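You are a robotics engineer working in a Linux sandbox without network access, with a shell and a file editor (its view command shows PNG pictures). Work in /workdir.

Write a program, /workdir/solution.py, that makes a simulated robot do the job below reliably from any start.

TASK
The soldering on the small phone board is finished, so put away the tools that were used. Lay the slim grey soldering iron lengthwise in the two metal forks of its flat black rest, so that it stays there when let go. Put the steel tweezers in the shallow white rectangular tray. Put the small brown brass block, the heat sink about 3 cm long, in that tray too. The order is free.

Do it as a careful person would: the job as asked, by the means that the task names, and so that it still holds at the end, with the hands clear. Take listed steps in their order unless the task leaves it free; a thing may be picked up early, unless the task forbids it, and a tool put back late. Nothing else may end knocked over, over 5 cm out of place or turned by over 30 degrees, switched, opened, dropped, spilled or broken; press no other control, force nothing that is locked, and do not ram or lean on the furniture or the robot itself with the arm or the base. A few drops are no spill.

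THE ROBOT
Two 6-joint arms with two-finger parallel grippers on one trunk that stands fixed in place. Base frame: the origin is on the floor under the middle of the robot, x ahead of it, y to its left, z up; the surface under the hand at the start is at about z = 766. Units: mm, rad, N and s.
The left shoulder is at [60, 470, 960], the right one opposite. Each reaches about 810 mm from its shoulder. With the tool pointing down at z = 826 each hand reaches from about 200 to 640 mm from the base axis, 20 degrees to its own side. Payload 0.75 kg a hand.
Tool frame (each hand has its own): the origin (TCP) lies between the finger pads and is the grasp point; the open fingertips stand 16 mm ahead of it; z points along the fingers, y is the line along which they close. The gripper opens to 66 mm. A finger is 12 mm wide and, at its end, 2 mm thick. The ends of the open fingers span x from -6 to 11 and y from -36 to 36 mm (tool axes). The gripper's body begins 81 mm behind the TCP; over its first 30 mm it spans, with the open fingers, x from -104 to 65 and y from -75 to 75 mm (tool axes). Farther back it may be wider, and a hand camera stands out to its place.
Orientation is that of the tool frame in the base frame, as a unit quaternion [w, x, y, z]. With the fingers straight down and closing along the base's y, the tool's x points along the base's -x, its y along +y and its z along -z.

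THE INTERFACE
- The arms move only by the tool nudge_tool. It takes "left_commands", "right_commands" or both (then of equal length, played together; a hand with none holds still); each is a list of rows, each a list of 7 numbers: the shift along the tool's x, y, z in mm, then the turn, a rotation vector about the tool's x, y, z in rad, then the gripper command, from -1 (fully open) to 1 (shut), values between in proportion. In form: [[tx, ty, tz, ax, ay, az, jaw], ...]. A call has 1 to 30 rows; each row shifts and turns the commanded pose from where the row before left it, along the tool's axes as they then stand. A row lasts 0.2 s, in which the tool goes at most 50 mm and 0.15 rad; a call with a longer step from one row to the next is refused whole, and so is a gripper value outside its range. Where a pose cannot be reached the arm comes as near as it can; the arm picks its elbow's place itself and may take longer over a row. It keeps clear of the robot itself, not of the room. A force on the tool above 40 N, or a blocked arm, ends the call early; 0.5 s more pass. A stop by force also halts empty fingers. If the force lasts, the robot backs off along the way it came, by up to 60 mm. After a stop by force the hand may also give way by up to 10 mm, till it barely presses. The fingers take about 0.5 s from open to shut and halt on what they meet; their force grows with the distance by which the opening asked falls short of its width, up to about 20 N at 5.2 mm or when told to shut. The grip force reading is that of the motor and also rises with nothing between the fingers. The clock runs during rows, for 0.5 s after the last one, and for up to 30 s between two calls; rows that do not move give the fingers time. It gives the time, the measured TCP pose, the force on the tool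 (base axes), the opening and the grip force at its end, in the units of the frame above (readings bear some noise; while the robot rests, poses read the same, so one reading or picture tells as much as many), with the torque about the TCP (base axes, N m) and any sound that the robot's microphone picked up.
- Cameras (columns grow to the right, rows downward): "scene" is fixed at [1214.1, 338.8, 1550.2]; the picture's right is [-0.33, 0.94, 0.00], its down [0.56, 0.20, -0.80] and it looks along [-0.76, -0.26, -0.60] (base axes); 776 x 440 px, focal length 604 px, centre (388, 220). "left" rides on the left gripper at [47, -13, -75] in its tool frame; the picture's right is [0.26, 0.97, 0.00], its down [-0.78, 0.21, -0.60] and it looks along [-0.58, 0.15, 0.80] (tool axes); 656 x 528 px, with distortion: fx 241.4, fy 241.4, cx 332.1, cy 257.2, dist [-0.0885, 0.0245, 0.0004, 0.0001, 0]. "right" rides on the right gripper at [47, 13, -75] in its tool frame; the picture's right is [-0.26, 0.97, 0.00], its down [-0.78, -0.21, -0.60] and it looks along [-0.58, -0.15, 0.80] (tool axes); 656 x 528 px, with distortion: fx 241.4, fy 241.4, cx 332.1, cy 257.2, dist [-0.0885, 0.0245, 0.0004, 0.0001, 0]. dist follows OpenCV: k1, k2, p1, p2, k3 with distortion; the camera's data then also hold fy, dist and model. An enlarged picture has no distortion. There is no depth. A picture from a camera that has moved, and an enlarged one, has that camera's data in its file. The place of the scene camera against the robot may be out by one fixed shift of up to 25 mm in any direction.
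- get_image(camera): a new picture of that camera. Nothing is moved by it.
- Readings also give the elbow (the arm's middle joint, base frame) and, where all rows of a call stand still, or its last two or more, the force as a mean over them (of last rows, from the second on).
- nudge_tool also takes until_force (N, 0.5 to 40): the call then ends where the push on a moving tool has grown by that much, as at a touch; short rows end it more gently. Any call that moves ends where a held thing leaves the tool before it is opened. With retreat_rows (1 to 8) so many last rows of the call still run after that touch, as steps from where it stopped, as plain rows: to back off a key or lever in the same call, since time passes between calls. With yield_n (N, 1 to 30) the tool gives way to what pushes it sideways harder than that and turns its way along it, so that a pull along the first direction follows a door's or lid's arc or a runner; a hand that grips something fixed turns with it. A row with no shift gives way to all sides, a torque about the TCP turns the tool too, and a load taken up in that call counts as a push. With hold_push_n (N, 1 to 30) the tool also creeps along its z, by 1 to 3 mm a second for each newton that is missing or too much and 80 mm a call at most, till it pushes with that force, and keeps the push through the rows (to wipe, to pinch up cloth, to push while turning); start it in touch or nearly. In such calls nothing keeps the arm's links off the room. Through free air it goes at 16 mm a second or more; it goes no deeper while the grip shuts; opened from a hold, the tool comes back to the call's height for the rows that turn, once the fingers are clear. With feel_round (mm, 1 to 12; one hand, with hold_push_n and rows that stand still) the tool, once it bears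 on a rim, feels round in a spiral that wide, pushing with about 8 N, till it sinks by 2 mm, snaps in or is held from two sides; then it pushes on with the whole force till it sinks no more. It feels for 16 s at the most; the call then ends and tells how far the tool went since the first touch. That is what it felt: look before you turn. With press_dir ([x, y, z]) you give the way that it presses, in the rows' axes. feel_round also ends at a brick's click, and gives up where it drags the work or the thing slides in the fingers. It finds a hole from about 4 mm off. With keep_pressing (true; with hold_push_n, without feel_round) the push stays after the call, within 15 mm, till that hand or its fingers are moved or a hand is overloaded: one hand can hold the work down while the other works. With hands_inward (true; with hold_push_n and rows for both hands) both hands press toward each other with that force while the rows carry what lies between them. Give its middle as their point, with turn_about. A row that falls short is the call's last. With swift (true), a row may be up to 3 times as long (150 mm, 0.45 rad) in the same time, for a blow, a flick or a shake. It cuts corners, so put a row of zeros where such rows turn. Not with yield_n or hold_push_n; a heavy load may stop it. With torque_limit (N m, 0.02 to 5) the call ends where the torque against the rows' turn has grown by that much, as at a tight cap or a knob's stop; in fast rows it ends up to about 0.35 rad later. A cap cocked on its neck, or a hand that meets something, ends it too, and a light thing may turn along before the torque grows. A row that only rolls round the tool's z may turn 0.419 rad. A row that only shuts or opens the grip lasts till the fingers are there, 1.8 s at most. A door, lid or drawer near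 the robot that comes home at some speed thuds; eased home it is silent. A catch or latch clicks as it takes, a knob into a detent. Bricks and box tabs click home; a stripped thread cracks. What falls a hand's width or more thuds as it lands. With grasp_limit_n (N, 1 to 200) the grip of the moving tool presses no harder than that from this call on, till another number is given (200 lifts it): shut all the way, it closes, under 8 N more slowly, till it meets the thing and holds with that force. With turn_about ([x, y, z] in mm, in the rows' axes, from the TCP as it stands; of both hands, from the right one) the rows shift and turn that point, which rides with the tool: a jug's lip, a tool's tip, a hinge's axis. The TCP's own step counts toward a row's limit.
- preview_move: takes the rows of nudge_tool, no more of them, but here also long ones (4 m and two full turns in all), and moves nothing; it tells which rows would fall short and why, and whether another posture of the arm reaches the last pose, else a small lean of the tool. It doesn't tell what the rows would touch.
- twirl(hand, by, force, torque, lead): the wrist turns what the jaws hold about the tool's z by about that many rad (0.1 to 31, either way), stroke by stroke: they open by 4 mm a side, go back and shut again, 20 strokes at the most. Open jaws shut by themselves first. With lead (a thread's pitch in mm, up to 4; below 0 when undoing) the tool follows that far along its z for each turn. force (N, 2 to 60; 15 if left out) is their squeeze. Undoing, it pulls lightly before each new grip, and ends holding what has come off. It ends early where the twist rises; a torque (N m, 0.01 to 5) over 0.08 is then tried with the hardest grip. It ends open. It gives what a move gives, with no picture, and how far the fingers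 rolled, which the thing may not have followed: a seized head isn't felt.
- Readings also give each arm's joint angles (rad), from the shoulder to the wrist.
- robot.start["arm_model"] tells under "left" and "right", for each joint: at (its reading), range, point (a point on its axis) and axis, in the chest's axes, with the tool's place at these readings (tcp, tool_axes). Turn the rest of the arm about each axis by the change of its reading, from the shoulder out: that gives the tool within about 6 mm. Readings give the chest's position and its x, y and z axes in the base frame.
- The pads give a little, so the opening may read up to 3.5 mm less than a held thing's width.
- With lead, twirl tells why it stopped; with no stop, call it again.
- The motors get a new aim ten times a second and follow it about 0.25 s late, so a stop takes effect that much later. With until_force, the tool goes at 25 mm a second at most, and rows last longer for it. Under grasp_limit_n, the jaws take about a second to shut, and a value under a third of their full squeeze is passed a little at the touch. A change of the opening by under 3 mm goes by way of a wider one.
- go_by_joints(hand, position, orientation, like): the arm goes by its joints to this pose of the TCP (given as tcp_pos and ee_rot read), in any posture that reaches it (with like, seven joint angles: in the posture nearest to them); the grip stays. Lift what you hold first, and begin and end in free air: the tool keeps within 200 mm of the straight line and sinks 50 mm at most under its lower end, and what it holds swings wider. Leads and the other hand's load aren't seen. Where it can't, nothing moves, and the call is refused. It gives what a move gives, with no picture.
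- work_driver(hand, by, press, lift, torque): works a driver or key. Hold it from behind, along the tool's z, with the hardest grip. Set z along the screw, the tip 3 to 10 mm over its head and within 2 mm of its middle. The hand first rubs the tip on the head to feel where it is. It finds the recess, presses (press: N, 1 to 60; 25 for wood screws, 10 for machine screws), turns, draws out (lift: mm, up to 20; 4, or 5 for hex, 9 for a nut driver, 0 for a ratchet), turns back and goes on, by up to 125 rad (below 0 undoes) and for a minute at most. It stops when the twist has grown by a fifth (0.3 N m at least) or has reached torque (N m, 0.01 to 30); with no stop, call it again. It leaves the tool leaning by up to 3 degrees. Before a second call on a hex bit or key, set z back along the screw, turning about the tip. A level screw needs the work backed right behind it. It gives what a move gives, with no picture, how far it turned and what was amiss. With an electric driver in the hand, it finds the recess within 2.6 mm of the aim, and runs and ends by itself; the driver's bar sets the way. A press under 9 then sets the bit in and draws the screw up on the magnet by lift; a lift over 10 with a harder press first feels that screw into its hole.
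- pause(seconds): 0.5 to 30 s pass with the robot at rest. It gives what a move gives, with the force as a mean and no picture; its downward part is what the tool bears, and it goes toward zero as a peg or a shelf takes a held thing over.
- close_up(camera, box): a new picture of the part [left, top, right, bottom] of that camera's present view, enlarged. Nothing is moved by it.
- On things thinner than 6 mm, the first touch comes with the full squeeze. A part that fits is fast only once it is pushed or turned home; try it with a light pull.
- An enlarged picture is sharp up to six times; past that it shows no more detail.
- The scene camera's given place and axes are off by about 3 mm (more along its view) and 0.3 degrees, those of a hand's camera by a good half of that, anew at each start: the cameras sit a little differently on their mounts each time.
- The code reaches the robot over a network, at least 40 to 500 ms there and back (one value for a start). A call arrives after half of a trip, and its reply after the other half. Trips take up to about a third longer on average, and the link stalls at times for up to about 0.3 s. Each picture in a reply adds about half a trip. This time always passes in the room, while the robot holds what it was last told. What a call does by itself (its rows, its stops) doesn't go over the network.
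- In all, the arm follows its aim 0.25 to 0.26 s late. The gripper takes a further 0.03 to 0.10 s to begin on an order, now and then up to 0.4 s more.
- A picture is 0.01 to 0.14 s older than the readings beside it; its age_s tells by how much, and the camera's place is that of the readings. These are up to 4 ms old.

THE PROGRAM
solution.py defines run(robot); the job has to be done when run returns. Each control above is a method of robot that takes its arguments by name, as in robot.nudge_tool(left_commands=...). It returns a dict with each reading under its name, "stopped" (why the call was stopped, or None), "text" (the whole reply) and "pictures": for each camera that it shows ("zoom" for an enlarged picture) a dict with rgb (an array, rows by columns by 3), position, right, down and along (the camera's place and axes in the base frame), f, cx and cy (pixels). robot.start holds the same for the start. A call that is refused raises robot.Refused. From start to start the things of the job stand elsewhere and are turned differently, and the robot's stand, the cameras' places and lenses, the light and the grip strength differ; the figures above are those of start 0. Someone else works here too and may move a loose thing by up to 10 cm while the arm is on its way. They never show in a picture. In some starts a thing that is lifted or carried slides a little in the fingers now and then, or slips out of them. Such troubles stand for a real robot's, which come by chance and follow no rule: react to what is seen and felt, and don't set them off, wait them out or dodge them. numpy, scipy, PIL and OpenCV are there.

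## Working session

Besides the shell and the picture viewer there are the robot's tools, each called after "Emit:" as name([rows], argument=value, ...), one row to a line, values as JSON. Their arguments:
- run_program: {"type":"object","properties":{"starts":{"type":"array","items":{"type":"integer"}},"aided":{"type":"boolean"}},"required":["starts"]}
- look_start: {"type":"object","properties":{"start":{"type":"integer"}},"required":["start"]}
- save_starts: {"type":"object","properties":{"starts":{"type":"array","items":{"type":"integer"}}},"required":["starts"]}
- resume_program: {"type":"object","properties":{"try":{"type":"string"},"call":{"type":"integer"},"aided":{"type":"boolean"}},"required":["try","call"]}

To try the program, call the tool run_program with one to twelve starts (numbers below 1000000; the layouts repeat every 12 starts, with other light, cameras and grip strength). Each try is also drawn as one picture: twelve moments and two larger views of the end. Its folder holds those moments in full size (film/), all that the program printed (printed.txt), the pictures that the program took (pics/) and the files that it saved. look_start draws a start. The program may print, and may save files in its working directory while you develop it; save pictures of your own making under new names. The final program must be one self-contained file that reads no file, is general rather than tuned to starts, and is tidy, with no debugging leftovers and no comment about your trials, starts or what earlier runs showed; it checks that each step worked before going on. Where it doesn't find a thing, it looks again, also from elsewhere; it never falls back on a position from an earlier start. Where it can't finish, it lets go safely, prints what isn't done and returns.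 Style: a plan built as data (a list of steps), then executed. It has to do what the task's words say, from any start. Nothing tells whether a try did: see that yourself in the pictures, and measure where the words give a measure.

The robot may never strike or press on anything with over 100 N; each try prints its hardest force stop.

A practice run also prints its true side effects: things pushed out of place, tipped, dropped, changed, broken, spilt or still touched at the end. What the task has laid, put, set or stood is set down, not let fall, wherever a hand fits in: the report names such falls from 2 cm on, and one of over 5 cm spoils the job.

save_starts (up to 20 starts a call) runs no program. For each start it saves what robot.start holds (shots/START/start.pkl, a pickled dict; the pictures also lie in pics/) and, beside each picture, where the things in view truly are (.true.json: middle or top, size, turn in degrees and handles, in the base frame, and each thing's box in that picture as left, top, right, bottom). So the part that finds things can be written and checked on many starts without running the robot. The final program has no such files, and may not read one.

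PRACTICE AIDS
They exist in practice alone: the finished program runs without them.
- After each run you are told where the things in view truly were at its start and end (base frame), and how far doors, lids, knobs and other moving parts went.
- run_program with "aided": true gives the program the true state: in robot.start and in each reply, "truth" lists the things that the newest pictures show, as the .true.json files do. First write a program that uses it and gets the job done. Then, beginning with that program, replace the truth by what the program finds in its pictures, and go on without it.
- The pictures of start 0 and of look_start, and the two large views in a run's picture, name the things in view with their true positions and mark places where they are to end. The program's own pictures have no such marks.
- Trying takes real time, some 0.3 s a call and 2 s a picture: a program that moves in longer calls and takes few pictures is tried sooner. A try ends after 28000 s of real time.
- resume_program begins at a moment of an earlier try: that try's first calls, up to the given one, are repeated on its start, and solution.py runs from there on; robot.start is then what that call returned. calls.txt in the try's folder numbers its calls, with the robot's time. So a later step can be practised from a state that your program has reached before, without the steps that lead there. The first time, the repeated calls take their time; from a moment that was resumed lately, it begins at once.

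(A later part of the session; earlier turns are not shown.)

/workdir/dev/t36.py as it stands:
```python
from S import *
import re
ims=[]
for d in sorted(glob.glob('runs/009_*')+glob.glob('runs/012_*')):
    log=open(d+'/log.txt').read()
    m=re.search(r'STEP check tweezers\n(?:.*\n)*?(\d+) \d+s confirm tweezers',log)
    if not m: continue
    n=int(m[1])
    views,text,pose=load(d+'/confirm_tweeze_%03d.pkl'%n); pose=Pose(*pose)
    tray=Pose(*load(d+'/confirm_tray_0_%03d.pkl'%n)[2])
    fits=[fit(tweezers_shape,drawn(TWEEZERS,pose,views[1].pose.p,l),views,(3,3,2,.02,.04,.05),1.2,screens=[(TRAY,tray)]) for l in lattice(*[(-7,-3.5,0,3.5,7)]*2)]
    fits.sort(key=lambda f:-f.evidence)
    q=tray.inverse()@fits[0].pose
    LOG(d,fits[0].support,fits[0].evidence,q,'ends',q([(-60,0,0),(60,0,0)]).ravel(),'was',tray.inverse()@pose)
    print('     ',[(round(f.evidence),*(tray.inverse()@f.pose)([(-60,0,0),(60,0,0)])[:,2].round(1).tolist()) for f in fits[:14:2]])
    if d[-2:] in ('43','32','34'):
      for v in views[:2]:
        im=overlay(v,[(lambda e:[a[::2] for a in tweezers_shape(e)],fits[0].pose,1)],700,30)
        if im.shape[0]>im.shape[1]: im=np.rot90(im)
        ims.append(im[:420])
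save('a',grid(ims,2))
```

Emit:
run_program(starts=[38,43,76,77,78,79,80,81], aided=true)

```text
start 38: the program ran to its end; ended at 299 s after 160 calls; force stops 0; side effects: none; picture: runs/013_start38/film.png
truly, at the start (base frame, mm): soldering iron middle [362.0, -36.0, 776.0], turned -27.0 degrees; iron rest top [446.0, -50.0, 803.0], turned 151.0 degrees; steel tweezers middle [411.0, 149.0, 775.0], turned 173.0 degrees; parts tray top [460.0, 220.0, 770.0], turned -92.0 degrees; brass heat sink middle [607.0, 95.0, 774.0], turned 35.0 degrees; hot air wand middle [382.0, 381.0, 902.0], turned -96.0 degrees; meter max button middle [458.0, 312.0, 802.0], slid to -0.0 (shut 0.0, open 2.0); red test plug middle [380.0, 332.0, 811.0], turned -99.0 degrees; meter range dial middle [424.0, 343.0, 802.0], turned to -0.0 degrees (shut -120.0, open 120.0); meter hold button middle [466.0, 363.0, 798.0], slid to -0.0 (shut 0.0, open 2.0); black test plug middle [371.0, 342.0, 805.0], turned -99.0 degrees; multimeter middle [457.0, 336.0, 781.0], turned -99.0 degrees; iron temperature knob middle [351.0, 463.0, 849.0], turned to 0.0 degrees (shut -120.0, open 120.0); iron rest middle [458.0, -57.0, 801.0], turned -119.0 degrees; dirty usb cable middle [454.0, -117.0, 771.0]; round opening pick middle [445.0, -150.0, 770.0], turned -90.0 degrees
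truly, at the end (base frame, mm): soldering iron middle [431.0, -40.0, 807.0], turned -118.0 degrees; iron rest top [446.0, -50.0, 803.0], turned 151.0 degrees; steel tweezers middle [465.0, 218.0, 775.0], turned 150.0 degrees; parts tray top [460.0, 220.0, 770.0], turned -92.0 degrees; brass heat sink middle [482.0, 190.0, 776.0], turned 74.0 degrees; hot air wand middle [382.0, 381.0, 902.0], turned -96.0 degrees; red test plug middle [380.0, 332.0, 811.0], turned -99.0 degrees; glue cap middle [334.0, -259.0, 767.0], turned -93.0 degrees; black test plug middle [371.0, 342.0, 805.0], turned -99.0 degrees; glue tube middle [392.0, -262.0, 775.0], turned -93.0 degrees; gold usb-c plug middle [388.0, -297.0, 763.0], turned -96.0 degrees; black usb-c plug middle [411.0, -238.0, 763.0], turned -86.0 degrees; meter range dial middle [424.0, 343.0, 802.0], turned to -0.0 degrees (shut -120.0, open 120.0); charging port board middle [392.0, -318.0, 760.0], turned -90.0 degrees; meter max button middle [458.0, 312.0, 802.0], slid to -0.0 (shut 0.0, open 2.0); blue bit holder middle [446.0, -239.0, 763.0], turned -71.0 degrees
truly, parts that move: meter max button slides from 0 (shut) to 2 (open) mm: -0 at the start, -0 to -0 on the way, -0 at the end; meter range dial turns from -120 (shut) to 120 (open) degrees: -0 at the start, -0 to -0 on the way, -0 at the end; meter hold button slides from 0 (shut) to 2 (open) mm: -0 at the start, -0 to -0 on the way, -0 at the end; iron temperature knob turns from -120 (shut) to 120 (open) degrees: 0 at the start, 0 to 0 on the way, 0 at the end; uv torch button slides from 0 (shut) to 2 (open) mm: -0 at the start, -0 to -0 on the way, -0 at the end; tweezer leaf turns from 0 (shut) to 10 (open) degrees: -0 at the start, -0 to 10.5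 on the way, -0 at the end; iron switch slides from 0 (shut) to 12 (open) mm: -0 at the start, -0 to -0 on the way, -0 at the end
Done: the soldering iron into the iron rest
Done: the tweezers into the tray
Done: the heat sink into the tray

start 43: the program ran to its end; ended at 377 s after 189 calls; force stops 0; side effects: none; picture: runs/013_start43/film.png
truly, at the start (base frame, mm): soldering iron middle [363.0, -36.0, 776.0], turned -26.0 degrees; iron rest top [446.0, -51.0, 803.0], turned 150.0 degrees; steel tweezers middle [411.0, 149.0, 775.0], turned 173.0 degrees; parts tray top [460.0, 220.0, 770.0], turned -92.0 degrees; brass heat sink middle [539.0, 139.0, 774.0], turned -108.0 degrees; hot air wand middle [382.0, 381.0, 902.0], turned -96.0 degrees; red test plug middle [380.0, 332.0, 811.0], turned -99.0 degrees; meter max button middle [458.0, 312.0, 802.0], slid to -0.0 (shut 0.0, open 2.0); tweezer leaf middle [402.0, 151.0, 775.0], turned to -0.0 degrees (shut 0.0, open 10.0); parts tray middle [460.0, 220.0, 774.0], turned -90.0 degrees; black test plug middle [371.0, 342.0, 805.0], turned -99.0 degrees; meter range dial middle [424.0, 343.0, 802.0], turned to -0.0 degrees (shut -120.0, open 120.0); multimeter middle [457.0, 336.0, 781.0], turned -99.0 degrees; meter hold button middle [466.0, 363.0, 798.0], slid to -0.0 (shut 0.0, open 2.0); phone main board middle [422.0, 83.0, 771.0], turned -83.0 degrees; sim holder middle [400.0, 74.0, 772.0], turned -83.0 degrees
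truly, at the end (base frame, mm): soldering iron middle [431.0, -38.0, 806.0], turned -119.0 degrees; iron rest top [447.0, -49.0, 803.0], turned 150.0 degrees; steel tweezers middle [463.0, 222.0, 775.0], turned -152.0 degrees; parts tray top [460.0, 220.0, 770.0], turned -92.0 degrees; brass heat sink middle [475.0, 252.0, 774.0], turned 40.0 degrees; hot air wand middle [382.0, 381.0, 902.0], turned -96.0 degrees; red test plug middle [380.0, 332.0, 811.0], turned -99.0 degrees; glue cap middle [334.0, -259.0, 767.0], turned -93.0 degrees; black test plug middle [371.0, 342.0, 805.0], turned -99.0 degrees; glue tube middle [392.0, -262.0, 775.0], turned -93.0 degrees; gold usb-c plug middle [388.0, -297.0, 763.0], turned -96.0 degrees; black usb-c plug middle [411.0, -238.0, 763.0], turned -86.0 degrees; charging port board middle [392.0, -318.0, 760.0], turned -90.0 degrees; meter range dial middle [424.0, 343.0, 802.0], turned to -0.0 degrees (shut -120.0, open 120.0); meter max button middle [458.0, 312.0, 802.0], slid to -0.0 (shut 0.0, open 2.0); tweezer leaf middle [455.0, 219.0, 775.0], turned to -0.0 degrees (shut 0.0, open 10.0)
truly, parts that move: meter max button slides from 0 (shut) to 2 (open) mm: -0 at the start, -0 to -0 on the way, -0 at the end; tweezer leaf turns from 0 (shut) to 10 (open) degrees: -0 at the start, -0 to 10.5 on the way, -0 at the end; meter range dial turns from -120 (shut) to 120 (open) degrees: -0 at the start, -0 to -0 on the way, -0 at the end; meter hold button slides from 0 (shut) to 2 (open) mm: -0 at the start, -0 to -0 on the way, -0 at the end; iron temperature knob turns from -120 (shut) to 120 (open) degrees: 0 at the start, 0 to 0 on the way, 0 at the end; uv torch button slides from 0 (shut) to 2 (open) mm: -0 at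 the start, -0 to -0 on the way, -0 at the end
Setback with the tweezers, at check: it does not lie well in the tray
Done: the soldering iron into the iron rest
Done: the tweezers into the tray
Done: the heat sink into the tray

start 76: the program ran to its end; ended at 307 s after 159 calls; force stops 0; side effects: none; picture: runs/013_start76/film.png
truly, at the start (base frame, mm): soldering iron middle [362.0, -36.0, 776.0], turned -27.0 degrees; iron rest top [446.0, -51.0, 803.0], turned 150.0 degrees; steel tweezers middle [411.0, 148.0, 775.0], turned 173.0 degrees; parts tray top [460.0, 220.0, 770.0], turned -92.0 degrees; brass heat sink middle [592.0, 126.0, 774.0], turned 161.0 degrees; hot air wand middle [382.0, 381.0, 902.0], turned -96.0 degrees; iron rest middle [458.0, -58.0, 800.0], turned -119.0 degrees; red test plug middle [381.0, 332.0, 811.0], turned -99.0 degrees; sim holder middle [400.0, 74.0, 772.0], turned -83.0 degrees; dirty usb cable middle [454.0, -117.0, 771.0]; round opening pick middle [445.0, -150.0, 770.0], turned -90.0 degrees; shield can middle [424.0, 66.0, 772.0], turned -83.0 degrees; black test plug middle [371.0, 342.0, 805.0], turned -99.0 degrees; red backing film middle [465.0, -140.0, 770.0], turned -90.0 degrees; phone main board middle [422.0, 82.0, 771.0], turned -83.0 degrees; beige usb cable middle [365.0, -142.0, 706.0]
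truly, at the end (base frame, mm): soldering iron middle [430.0, -41.0, 806.0], turned -117.0 degrees; iron rest top [446.0, -51.0, 803.0], turned 150.0 degrees; steel tweezers middle [464.0, 220.0, 775.0], turned -150.0 degrees; parts tray top [462.0, 218.0, 770.0], turned -92.0 degrees; brass heat sink middle [475.0, 250.0, 774.0], turned -170.0 degrees; hot air wand middle [382.0, 381.0, 902.0], turned -96.0 degrees; red test plug middle [381.0, 332.0, 811.0], turned -99.0 degrees; glue cap middle [334.0, -259.0, 767.0], turned -93.0 degrees; black test plug middle [371.0, 342.0, 805.0], turned -99.0 degrees; glue tube middle [392.0, -262.0, 775.0], turned -93.0 degrees; gold usb-c plug middle [388.0, -297.0, 763.0], turned -96.0 degrees; meter range dial middle [424.0, 343.0, 802.0], turned to -0.0 degrees (shut -120.0, open 120.0); black usb-c plug middle [411.0, -238.0, 763.0], turned -86.0 degrees; charging port board middle [392.0, -318.0, 760.0], turned -90.0 degrees; meter max button middle [458.0, 312.0, 802.0], slid to -0.0 (shut 0.0, open 2.0); tweezer leaf middle [456.0, 216.0, 775.0], turned to -0.0 degrees (shut 0.0, open 10.0)
truly, parts that move: iron temperature knob turns from -120 (shut) to 120 (open) degrees: 0 at the start, 0 to 0 on the way, 0 at the end; meter range dial turns from -120 (shut) to 120 (open) degrees: -0 at the start, -0 to -0 on the way, -0 at the end; tweezer leaf turns from 0 (shut) to 10 (open) degrees: -0 at the start, -0 to 10.5 on the way, -0 at the end; meter max button slides from 0 (shut) to 2 (open) mm: -0 at the start, -0 to -0 on the way, -0 at the end; uv torch button slides from 0 (shut) to 2 (open) mm: -0 at the start, -0 to -0 on the way, -0 at the end; meter hold button slides from 0 (shut) to 2 (open) mm: -0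 at the start, -0 to -0 on the way, -0 at the end
Done: the soldering iron into the iron rest
Done: the tweezers into the tray
Done: the heat sink into the tray

start 77: the program ran to its end; ended at 390 s after 173 calls; force stops 0; side effects: none; picture: runs/013_start77/film.png
truly, at the start (base frame, mm): soldering iron middle [364.0, -36.0, 776.0], turned -25.0 degrees; iron rest top [445.0, -53.0, 803.0], turned 148.0 degrees; steel tweezers middle [411.0, 148.0, 775.0], turned 172.0 degrees; parts tray top [460.0, 220.0, 770.0], turned -92.0 degrees; brass heat sink middle [519.0, 127.0, 774.0], turned -52.0 degrees; hot air wand middle [382.0, 381.0, 902.0], turned -96.0 degrees; red test plug middle [381.0, 332.0, 811.0], turned -99.0 degrees; meter max button middle [458.0, 312.0, 802.0], slid to -0.0 (shut 0.0, open 2.0); meter range dial middle [424.0, 343.0, 802.0], turned to -0.0 degrees (shut -120.0, open 120.0); meter hold button middle [466.0, 363.0, 798.0], slid to -0.0 (shut 0.0, open 2.0); black test plug middle [371.0, 342.0, 805.0], turned -99.0 degrees; multimeter middle [457.0, 336.0, 781.0], turned -99.0 degrees; iron temperature knob middle [351.0, 462.0, 849.0], turned to 0.0 degrees (shut -120.0, open 120.0); iron rest middle [456.0, -60.0, 800.0], turned -121.0 degrees; round opening pick middle [445.0, -150.0, 770.0], turned -90.0 degrees; dirty usb cable middle [454.0, -117.0, 771.0]
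truly, at the end (base frame, mm): soldering iron middle [431.0, -42.0, 806.0], turned -120.0 degrees; iron rest top [445.0, -54.0, 802.0], turned 148.0 degrees; steel tweezers middle [465.0, 223.0, 775.0], turned 151.0 degrees; parts tray top [460.0, 222.0, 770.0], turned -92.0 degrees; brass heat sink middle [479.0, 184.0, 776.0], turned -12.0 degrees; hot air wand middle [382.0, 381.0, 902.0], turned -96.0 degrees; red test plug middle [381.0, 332.0, 811.0], turned -99.0 degrees; black test plug middle [371.0, 342.0, 805.0], turned -99.0 degrees; glue cap middle [334.0, -259.0, 767.0], turned -93.0 degrees; glue tube middle [392.0, -262.0, 775.0], turned -93.0 degrees; meter range dial middle [424.0, 343.0, 802.0], turned to -0.0 degrees (shut -120.0, open 120.0); meter max button middle [458.0, 312.0, 802.0], slid to -0.0 (shut 0.0, open 2.0); gold usb-c plug middle [388.0, -297.0, 763.0], turned -96.0 degrees; black usb-c plug middle [411.0, -238.0, 763.0], turned -86.0 degrees; charging port board middle [392.0, -318.0, 760.0], turned -90.0 degrees; tweezer leaf middle [457.0, 228.0, 775.0], turned to -0.0 degrees (shut 0.0, open 10.0)
truly, parts that move: meter max button slides from 0 (shut) to 2 (open) mm: -0 at the start, -0 to -0 on the way, -0 at the end; meter range dial turns from -120 (shut) to 120 (open) degrees: -0 at the start, -0 to -0 on the way, -0 at the end; meter hold button slides from 0 (shut) to 2 (open) mm: -0 at the start, -0 to -0 on the way, -0 at the end; iron temperature knob turns from -120 (shut) to 120 (open) degrees: 0 at the start, 0 to 0 on the way, 0 at the end; tweezer leaf turns from 0 (shut) to 10 (open) degrees: -0 at the start, -0 to 10.5 on the way, -0 at the end; uv torch button slides from 0 (shut) to 2 (open) mm: -0 at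 the start, -0 to -0 on the way, -0 at the end
Done: the soldering iron into the iron rest
Done: the tweezers into the tray
Done: the heat sink into the tray

start 78: the program ran to its end; ended at 501 s after 204 calls; force stops 0; side effects: none; picture: runs/013_start78/film.png
truly, at the start (base frame, mm): soldering iron middle [416.0, -37.0, 776.0], turned -23.0 degrees; iron rest top [497.0, -49.0, 804.0], turned 153.0 degrees; steel tweezers middle [461.0, 148.0, 775.0], turned 173.0 degrees; parts tray top [510.0, 220.0, 770.0], turned -92.0 degrees; brass heat sink middle [674.0, 128.0, 774.0], turned -158.0 degrees; hot air wand middle [432.0, 381.0, 902.0], turned -96.0 degrees; red test plug middle [431.0, 332.0, 811.0], turned -99.0 degrees; black test plug middle [421.0, 342.0, 805.0], turned -99.0 degrees; meter range dial middle [474.0, 343.0, 802.0], turned to -0.0 degrees (shut -120.0, open 120.0); meter max button middle [508.0, 312.0, 802.0], slid to -0.0 (shut 0.0, open 2.0); iron rest middle [509.0, -55.0, 801.0], turned -117.0 degrees; tweezer leaf middle [452.0, 150.0, 775.0], turned to -0.0 degrees (shut 0.0, open 10.0); iron temperature knob middle [401.0, 462.0, 849.0], turned to 0.0 degrees (shut -120.0, open 120.0); meter hold button middle [516.0, 363.0, 798.0], slid to -0.0 (shut 0.0, open 2.0); multimeter middle [507.0, 336.0, 781.0], turned -99.0 degrees; parts tray middle [510.0, 220.0, 774.0], turned -90.0 degrees
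truly, at the end (base frame, mm): soldering iron middle [481.0, -41.0, 807.0], turned -110.0 degrees; iron rest top [497.0, -49.0, 804.0], turned 153.0 degrees; steel tweezers middle [514.0, 219.0, 775.0], turned 156.0 degrees; parts tray top [511.0, 219.0, 770.0], turned -92.0 degrees; brass heat sink middle [532.0, 190.0, 776.0], turned -101.0 degrees; hot air wand middle [432.0, 381.0, 902.0], turned -96.0 degrees; glue cap middle [384.0, -259.0, 767.0], turned -93.0 degrees; red test plug middle [431.0, 332.0, 811.0], turned -99.0 degrees; black test plug middle [421.0, 342.0, 805.0], turned -99.0 degrees; glue tube middle [442.0, -262.0, 775.0], turned -93.0 degrees; gold usb-c plug middle [438.0, -297.0, 763.0], turned -96.0 degrees; charging port board middle [442.0, -318.0, 760.0], turned -90.0 degrees; black usb-c plug middle [461.0, -238.0, 763.0], turned -86.0 degrees; meter range dial middle [474.0, 343.0, 802.0], turned to -0.0 degrees (shut -120.0, open 120.0); sim holder middle [450.0, 74.0, 772.0], turned -83.0 degrees; meter max button middle [508.0, 312.0, 802.0], slid to -0.0 (shut 0.0, open 2.0)
truly, parts that move: meter range dial turns from -120 (shut) to 120 (open) degrees: -0 at the start, -0 to -0 on the way, -0 at the end; meter max button slides from 0 (shut) to 2 (open) mm: -0 at the start, -0 to -0 on the way, -0 at the end; tweezer leaf turns from 0 (shut) to 10 (open) degrees: -0 at the start, -0 to 10.5 on the way, -0 at the end; iron temperature knob turns from -120 (shut) to 120 (open) degrees: 0 at the start, 0 to 0 on the way, 0 at the end; meter hold button slides from 0 (shut) to 2 (open) mm: -0 at the start, -0 to -0 on the way, -0 at the end; uv torch button slides from 0 (shut) to 2 (open) mm: -0 at the start, -0 to -0 on the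 way, -0 at the end; air flow knob turns from -120 (shut) to 120 (open) degrees: -120 at the start, -120 to -120 on the way, -120 at the end
Setback with the heat sink, at approach: the heat sink is not where it was
Done: the soldering iron into the iron rest
Done: the tweezers into the tray
Done: the heat sink into the tray

start 79: the program ran to its end; ended at 356 s after 158 calls; force stops 0; side effects: none; picture: runs/013_start79/film.png
truly, at the start (base frame, mm): soldering iron middle [363.0, -36.0, 776.0], turned -26.0 degrees; iron rest top [446.0, -51.0, 803.0], turned 150.0 degrees; steel tweezers middle [411.0, 148.0, 775.0], turned 173.0 degrees; parts tray top [460.0, 220.0, 770.0], turned -92.0 degrees; brass heat sink middle [539.0, 139.0, 774.0], turned -108.0 degrees; hot air wand middle [382.0, 381.0, 902.0], turned -96.0 degrees; red test plug middle [381.0, 332.0, 811.0], turned -99.0 degrees; black test plug middle [371.0, 342.0, 805.0], turned -99.0 degrees; meter range dial middle [424.0, 343.0, 802.0], turned to -0.0 degrees (shut -120.0, open 120.0); meter max button middle [458.0, 312.0, 802.0], slid to -0.0 (shut 0.0, open 2.0); iron temperature knob middle [351.0, 462.0, 849.0], turned to 0.0 degrees (shut -120.0, open 120.0); tweezer leaf middle [402.0, 150.0, 775.0], turned to -0.0 degrees (shut 0.0, open 10.0); meter hold button middle [466.0, 363.0, 798.0], slid to -0.0 (shut 0.0, open 2.0); parts tray middle [460.0, 220.0, 774.0], turned -90.0 degrees; multimeter middle [457.0, 336.0, 781.0], turned -99.0 degrees; iron rest middle [458.0, -57.0, 800.0], turned -119.0 degrees
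truly, at the end (base frame, mm): soldering iron middle [432.0, -39.0, 806.0], turned -119.0 degrees; iron rest top [447.0, -49.0, 803.0], turned 150.0 degrees; steel tweezers middle [463.0, 218.0, 775.0], turned 153.0 degrees; parts tray top [460.0, 220.0, 770.0], turned -92.0 degrees; brass heat sink middle [472.0, 183.0, 776.0], turned -46.0 degrees; hot air wand middle [382.0, 381.0, 902.0], turned -96.0 degrees; red test plug middle [381.0, 332.0, 811.0], turned -99.0 degrees; glue cap middle [334.0, -259.0, 767.0], turned -93.0 degrees; black test plug middle [371.0, 342.0, 805.0], turned -99.0 degrees; glue tube middle [392.0, -262.0, 775.0], turned -93.0 degrees; gold usb-c plug middle [388.0, -297.0, 763.0], turned -96.0 degrees; black usb-c plug middle [411.0, -238.0, 763.0], turned -86.0 degrees; meter range dial middle [424.0, 343.0, 802.0], turned to -0.0 degrees (shut -120.0, open 120.0); charging port board middle [392.0, -318.0, 760.0], turned -90.0 degrees; meter max button middle [458.0, 312.0, 802.0], slid to -0.0 (shut 0.0, open 2.0); tweezer leaf middle [455.0, 223.0, 775.0], turned to -0.0 degrees (shut 0.0, open 10.0)
truly, parts that move: meter range dial turns from -120 (shut) to 120 (open) degrees: -0 at the start, -0 to -0 on the way, -0 at the end; meter max button slides from 0 (shut) to 2 (open) mm: -0 at the start, -0 to -0 on the way, -0 at the end; iron temperature knob turns from -120 (shut) to 120 (open) degrees: 0 at the start, 0 to 0 on the way, 0 at the end; tweezer leaf turns from 0 (shut) to 10 (open) degrees: -0 at the start, -0 to 10.5 on the way, -0 at the end; meter hold button slides from 0 (shut) to 2 (open) mm: -0 at the start, -0 to -0 on the way, -0 at the end; uv torch button slides from 0 (shut) to 2 (open) mm: -0 at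 the start, -0 to -0 on the way, -0 at the end
Done: the soldering iron into the iron rest
Done: the tweezers into the tray
Done: the heat sink into the tray

start 80: the program ran to its end; ended at 376 s after 188 calls; force stops 0; side effects: none; picture: runs/013_start80/film.png
truly, at the start (base frame, mm): soldering iron middle [416.0, -37.0, 776.0], turned -23.0 degrees; iron rest top [497.0, -52.0, 804.0], turned 153.0 degrees; steel tweezers middle [461.0, 148.0, 775.0], turned 172.0 degrees; parts tray top [510.0, 220.0, 770.0], turned -92.0 degrees; brass heat sink middle [568.0, 121.0, 774.0], turned -51.0 degrees; hot air wand middle [432.0, 381.0, 902.0], turned -96.0 degrees; red test plug middle [431.0, 332.0, 811.0], turned -99.0 degrees; glue cap middle [384.0, -259.0, 767.0], turned -93.0 degrees; black test plug middle [421.0, 342.0, 805.0], turned -99.0 degrees; round opening pick middle [495.0, -150.0, 770.0], turned -90.0 degrees; dirty usb cable middle [504.0, -117.0, 771.0]; iron rest middle [509.0, -57.0, 801.0], turned -116.0 degrees; glue tube middle [442.0, -262.0, 775.0], turned -93.0 degrees; cable tag middle [445.0, -245.0, 762.0], turned -90.0 degrees; black usb-c plug middle [461.0, -238.0, 763.0], turned -86.0 degrees; red backing film middle [515.0, -140.0, 770.0], turned -90.0 degrees
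truly, at the end (base frame, mm): soldering iron middle [481.0, -42.0, 807.0], turned -109.0 degrees; iron rest top [496.0, -49.0, 804.0], turned 153.0 degrees; steel tweezers middle [514.0, 222.0, 775.0], turned -153.0 degrees; parts tray top [511.0, 220.0, 770.0], turned -92.0 degrees; brass heat sink middle [493.0, 184.0, 776.0], turned -9.0 degrees; hot air wand middle [432.0, 381.0, 902.0], turned -96.0 degrees; red test plug middle [431.0, 332.0, 811.0], turned -99.0 degrees; black test plug middle [421.0, 342.0, 805.0], turned -99.0 degrees; glue cap middle [384.0, -259.0, 767.0], turned -93.0 degrees; glue tube middle [442.0, -262.0, 775.0], turned -93.0 degrees; meter range dial middle [474.0, 343.0, 802.0], turned to -0.0 degrees (shut -120.0, open 120.0); gold usb-c plug middle [438.0, -297.0, 763.0], turned -96.0 degrees; black usb-c plug middle [461.0, -238.0, 763.0], turned -86.0 degrees; charging port board middle [442.0, -318.0, 760.0], turned -90.0 degrees; meter max button middle [508.0, 312.0, 802.0], slid to -0.0 (shut 0.0, open 2.0); tweezer leaf middle [505.0, 219.0, 775.0], turned to -0.0 degrees (shut 0.0, open 10.0)
truly, parts that move: iron temperature knob turns from -120 (shut) to 120 (open) degrees: 0 at the start, 0 to 0 on the way, 0 at the end; tweezer leaf turns from 0 (shut) to 10 (open) degrees: -0 at the start, -0 to 10.5 on the way, -0 at the end; meter range dial turns from -120 (shut) to 120 (open) degrees: -0 at the start, -0 to -0 on the way, -0 at the end; meter max button slides from 0 (shut) to 2 (open) mm: -0 at the start, -0 to -0 on the way, -0 at the end; meter hold button slides from 0 (shut) to 2 (open) mm: -0 at the start, -0 to -0 on the way, -0 at the end
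Setback with the heat sink, at approach: the heat sink is not where it was
Done: the soldering iron into the iron rest
Done: the tweezers into the tray
Done: the heat sink into the tray

start 81: the program ran to its end; ended at 321 s after 163 calls; force stops 0; side effects: none; picture: runs/013_start81/film.png
truly, at the start (base frame, mm): soldering iron middle [362.0, -36.0, 776.0], turned -27.0 degrees; iron rest top [446.0, -51.0, 803.0], turned 150.0 degrees; steel tweezers middle [411.0, 149.0, 775.0], turned 173.0 degrees; parts tray top [460.0, 220.0, 770.0], turned -92.0 degrees; brass heat sink middle [600.0, 111.0, 774.0], turned -103.0 degrees; hot air wand middle [382.0, 381.0, 902.0], turned -96.0 degrees; tweezer leaf middle [402.0, 151.0, 775.0], turned to -0.0 degrees (shut 0.0, open 10.0); red test plug middle [380.0, 332.0, 811.0], turned -99.0 degrees; sim holder middle [400.0, 74.0, 772.0], turned -83.0 degrees; phone main board middle [422.0, 83.0, 771.0], turned -83.0 degrees; black test plug middle [371.0, 342.0, 805.0], turned -99.0 degrees; shield can middle [424.0, 66.0, 772.0], turned -83.0 degrees; iron rest middle [457.0, -57.0, 801.0], turned -119.0 degrees; parts tray middle [460.0, 220.0, 774.0], turned -90.0 degrees; meter max button middle [458.0, 312.0, 802.0], slid to -0.0 (shut 0.0, open 2.0); meter range dial middle [424.0, 343.0, 802.0], turned to -0.0 degrees (shut -120.0, open 120.0)
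truly, at the end (base frame, mm): soldering iron middle [431.0, -40.0, 807.0], turned -118.0 degrees; iron rest top [446.0, -51.0, 803.0], turned 150.0 degrees; steel tweezers middle [465.0, 222.0, 775.0], turned -155.0 degrees; parts tray top [457.0, 218.0, 770.0], turned -90.0 degrees; brass heat sink middle [441.0, 190.0, 776.0], turned -93.0 degrees; hot air wand middle [382.0, 381.0, 902.0], turned -96.0 degrees; glue cap middle [334.0, -259.0, 767.0], turned -93.0 degrees; red test plug middle [380.0, 332.0, 811.0], turned -99.0 degrees; black test plug middle [371.0, 342.0, 805.0], turned -99.0 degrees; glue tube middle [392.0, -262.0, 775.0], turned -93.0 degrees; gold usb-c plug middle [388.0, -297.0, 763.0], turned -96.0 degrees; charging port board middle [392.0, -318.0, 760.0], turned -90.0 degrees; black usb-c plug middle [411.0, -238.0, 763.0], turned -86.0 degrees; meter range dial middle [424.0, 343.0, 802.0], turned to -0.0 degrees (shut -120.0, open 120.0); sim holder middle [400.0, 74.0, 772.0], turned -83.0 degrees; meter max button middle [458.0, 312.0, 802.0], slid to -0.0 (shut 0.0, open 2.0)
truly, parts that move: tweezer leaf turns from 0 (shut) to 10 (open) degrees: -0 at the start, -0 to 8.9 on the way, -0 at the end; meter max button slides from 0 (shut) to 2 (open) mm: -0 at the start, -0 to -0 on the way, -0 at the end; meter range dial turns from -120 (shut) to 120 (open) degrees: -0 at the start, -0 to -0 on the way, -0 at the end; iron temperature knob turns from -120 (shut) to 120 (open) degrees: 0 at the start, 0 to 0 on the way, 0 at the end; uv torch button slides from 0 (shut) to 2 (open) mm: -0 at the start, -0 to -0 on the way, -0 at the end
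Done: the soldering iron into the iron rest
Done: the tweezers into the tray
Done: the heat sink into the tray
```

```bash
cd /workdir && grep -h EMPTY runs/013_*/log.txt; grep -h "closed" runs/013_*/log.txt | awk '{printf $4" "}'; echo; grep -v "stroke\|locate\|survey \|rough\|TRUTH iron\|TRUTH sold" runs/013_start43/log.txt | sed -n '/STEP take tweezers/,/STEP choose_grasp heat/p' | cut -c1-190 | grep -v "confirm iron\|confirm sold\|confirm heat\|confirm tray\|STEP find"; for s in 76 81; do echo $s; grep "STEP \(set_d\|let_go\|check\|take\|appr\)\|TRUTH parts tray.*770\|at berth" runs/013_start$s/log.txt | cut -c1-80 | tail -n +8 | tr '\n' '|'; done
```

```text
156 293s EMPTY (0. 0. 0. 65.5)
185 371s EMPTY (0. 0. 0. 65.7)
155 300s EMPTY (0. 0. 0. 66.)
169 381s EMPTY (0. 0. 0. 65.9)
200 490s EMPTY (0. 0. 0. 65.8)
154 348s EMPTY (0. 0. 0. 65.9)
184 370s EMPTY (0. 0. 0. 65.9)
159 315s EMPTY (0. 0. 0. 65.8)
12. 1.2 23.8 11.8 1.6 16.4 12. 1.3 16.4 11.7 1.3 16.2 12. 1.2 23.7 11.5 1.4 15.8 11.8 1.1 16.2 12. 3.4 23.9 
87 180s STEP take tweezers
87 180s at grasp [-0.21 -0.25 -0.01 -0.   -0.    0.  ]
88 182s     TRUTH steel tweezers (408. 149. 775. 167.)
88 182s closed 1.6
89 185s     TRUTH steel tweezers (404. 152. 778. 167.)
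90 187s     TRUTH steel tweezers (407. 150. 786. 167.)
92 187s     TRUTH steel tweezers (407. 150. 787. 167.)
92 187s inspect tweezers 0.7 (58 59 59 59 41 62 38 61 59 58 59) [ 9.47  0.17  0.16 -0.02  0.53  0.34] [394.16 176.88 785.78] opening 1.6
92 187s STEP carry tweezers
92 187s berth 4.989 [ 0.33 -0.01  7.  ] 31.743 [454.27 226.88 789.42] yaw -58 z [ 0.   -0.06 -1.  ] span 474 q [-0.53  0.84  1.34 -0.13  0.9   0.49]
93 193s     TRUTH steel tweezers (406. 150. 799. 167.)
94 198s     TRUTH steel tweezers (467. 211. 798. -153.)
94 198s STEP set_down tweezers
96 198s inspect tweezers 0.63 (26 29 35 26 41 23 41 23 30 24 37) [-9.03  0.5  -1.21  0.05  0.61 -1.36] [453.26 228.15 798.46] opening 1.6
97 202s     TRUTH steel tweezers (461. 218. 790. -154.)
98 204s     TRUTH steel tweezers (460. 220. 789. -154.)
100 204s inspect tweezers 0.65 (43 44 43 43 34 38 36 29 44 42 33) [-0.17 -0.01 -0.06  0.   -1.34  0.25] [446.71 237.36 788.54] opening 1.6
101 207s     TRUTH steel tweezers (460. 220. 781. -154.)
102 209s     TRUTH steel tweezers (459. 220. 778. -154.)
103 210s     TRUTH steel tweezers (462. 219. 780. -154.)
105 210s inspect tweezers 0.68 (46 45 40 43 41 43 44 32 48 46 41) [-0.14  0.03 -0.02  0.    0.37 -0.16] [448.8  235.93 779.6 ] opening 1.6
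106 213s     TRUTH steel tweezers (462. 219. 776. -154.)
108 217s     TRUTH steel tweezers (460. 219. 775. -154.)
108 217s at berth [-0.8  -0.29  0.51 -0.    0.    0.  ]
108 217s STEP let_go tweezers
109 220s     TRUTH steel tweezers (463. 222. 775. -152.)
109 220s opened 19.2 19.
110 224s STEP check tweezers
112 224s confirm tweezers 0.67 [ 2.76 -4.2   0.5   1.04 -0.17 -3.72] [449.29 232.2  775.71]
112 224s check False [ 6.8   2.08 11.86]@28.3,[-3.4   0.48]
112 224s SETBACK it does not lie well in the tray
112 224s STEP look_round soldering iron
136 259s confirm tweezers 0.54 [-0.8   2.54 -3.14  0.66 -0.62  0.19] [448.74 233.66 776.14]
136 259s STEP choose_grasp heat sink
76
59 126s STEP approach tweezers|81 171s STEP take tweezers|88 192s STEP set_down tweezers|101 208s at berth [ 1.24 -1.23  1.23 -0.   -0.   -0.  ]|101 208s STEP let_go tweezers|102 211s     TRUTH parts tray (462. 218. 770. -92.)|103 214s STEP check tweezers|105 214s STEP approach heat sink|123 246s STEP take heat sink|131 264s STEP set_down heat sink|144 282s at berth [-0.13 -0.52  0.   -0.01  0.01  0.  ]|144 282s STEP let_go heat sink|146 289s STEP check heat sink|81
66 137s STEP approach tweezers|90 183s STEP take tweezers|97 208s STEP set_down tweezers|107 227s at berth [ 0.14 -0.99  0.19 -0.01  0.    0.  ]|107 227s STEP let_go tweezers|108 229s     TRUTH parts tray (457. 218. 770. -90.)|109 233s STEP check tweezers|111 233s STEP approach heat sink|125 256s STEP take heat sink|136 280s STEP set_down heat sink|148 296s at berth [ 0.23  0.18  0.83 -0.   -0.    0.  ]|148 296s STEP let_go heat sink|150 303s STEP check heat sink|
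```

```bash
cd /workdir && sed -i "s#glob.glob('runs/009_\*')+glob.glob('runs/012_\*')#glob.glob('runs/013_*')#; s#('43','32','34')#('43',)#" dev/t36.py && python3 dev/t36.py | cut -c1-170
```

```text
runs/013_start38 0.699 152.108 [-0.12 -1.    7.26]@150.3,[-0.03  1.84] ends [ 51.98 -30.76   7.29 -52.22  28.75   7.23] was [ 0.02 -0.82  7.02]@150.0,[-0.34  1.13]
      [(152, 7.3, 7.2), (152, 7.3, 7.1), (150, 7.4, 6.7), (148, 7.6, 5.4), (147, 4.9, 3.8), (146, 3.6, 10.7), (145, 7.5, 7.5)]
runs/013_start43 0.721 125.848 [ 6.79  2.08 11.85]@28.3,[-3.41  0.48] ends [-45.96 -26.29  15.43  59.54  30.45   8.28] was [5.57 1.85 8.34]@28.1,[-0.59  0.21]
      [(126, 15.4, 8.3), (123, 13.1, 8.6), (122, 14.2, 7.8), (122, 13.9, 6.7), (121, 11.3, 7.0), (121, 13.4, 9.6), (120, 15.8, 5.2)]
runs/013_start76 0.753 148.698 [ 3.44 -0.41  7.04]@29.7,[ 0.9  -0.33] ends [-48.69 -30.1    6.1   55.57  29.28   7.98] was [ 3.62 -0.41  7.82]@29.7,[ 0.52 -0.3 ]
      [(149, 6.1, 8.0), (147, 7.6, 5.6), (146, 4.0, 8.4), (145, 7.6, 8.7), (145, 5.8, 4.9), (145, 10.8, 6.0), (144, 4.1, 8.9)]
runs/013_start77 0.719 147.634 [ 0.55 -0.63  6.96]@151.7,[-0.3   0.58] ends [ 53.38 -29.07   7.28 -52.28  27.81   6.65] was [ 0.5  -0.66  7.06]@151.9,[-0.02  0.41]
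      [(148, 7.3, 6.6), (147, 7.3, 6.3), (146, 7.2, 7.0), (137, 2.7, 10.4), (136, 3.1, 10.2), (133, 2.4, 11.6), (132, 6.9, 11.1)]
runs/013_start78 0.643 150.864 [-1.56 -1.39  7.04]@-23.9,[-0.39  1.23] ends [-56.4   22.95   7.45  53.28 -25.73   6.63] was [-2.89 -0.97  7.03]@-24.1,[-0.61  0.87]
      [(151, 7.5, 6.6), (150, 7.7, 6.3), (148, 7.8, 6.4), (147, 7.9, 6.6), (141, 3.1, 7.0), (139, 7.8, 5.7), (138, 3.2, 7.2)]
runs/013_start79 0.625 131.955 [-0.33 -1.24  7.18]@-27.1,[-0.52  1.43] ends [-53.73  26.11   7.72  53.07 -28.59   6.63] was [-0.48 -1.19  7.32]@-27.0,[-0.04  0.78]
      [(132, 7.7, 6.6), (125, 7.7, 6.2), (116, 3.7, 8.1), (114, 3.7, 8.8), (113, 3.0, 9.5), (112, 2.9, 11.4), (111, 3.9, 4.7)]
runs/013_start80 0.746 86.907 [0.27 1.35 7.52]@-153.4,[0.32 0.01] ends [ 53.91  28.23   7.18 -53.37 -25.54   7.85] was [0.29 1.37 7.3 ]@-153.4,[-0.    0.15]
      [(87, 7.2, 7.9), (86, 7.1, 8.4), (85, 8.7, 6.5), (85, 7.5, 6.7), (83, 8.9, 5.9), (83, 8.3, 8.2), (82, 5.9, 8.7)]
runs/013_start81 0.72 169.577 [-1.62  3.86  7.58]@23.6,[-0.48 -1.78] ends [-56.59 -20.18   8.08  53.35  27.89   7.08] was [-0.35  4.07  7.84]@24.8,[-1.71 -0.81]
      [(170, 8.1, 7.1), (169, 8.3, 6.6), (168, 8.3, 6.8), (167, 8.2, 6.9), (165, 8.4, 6.6), (154, 8.1, 6.1), (141, 11.1, 4.3)]
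```

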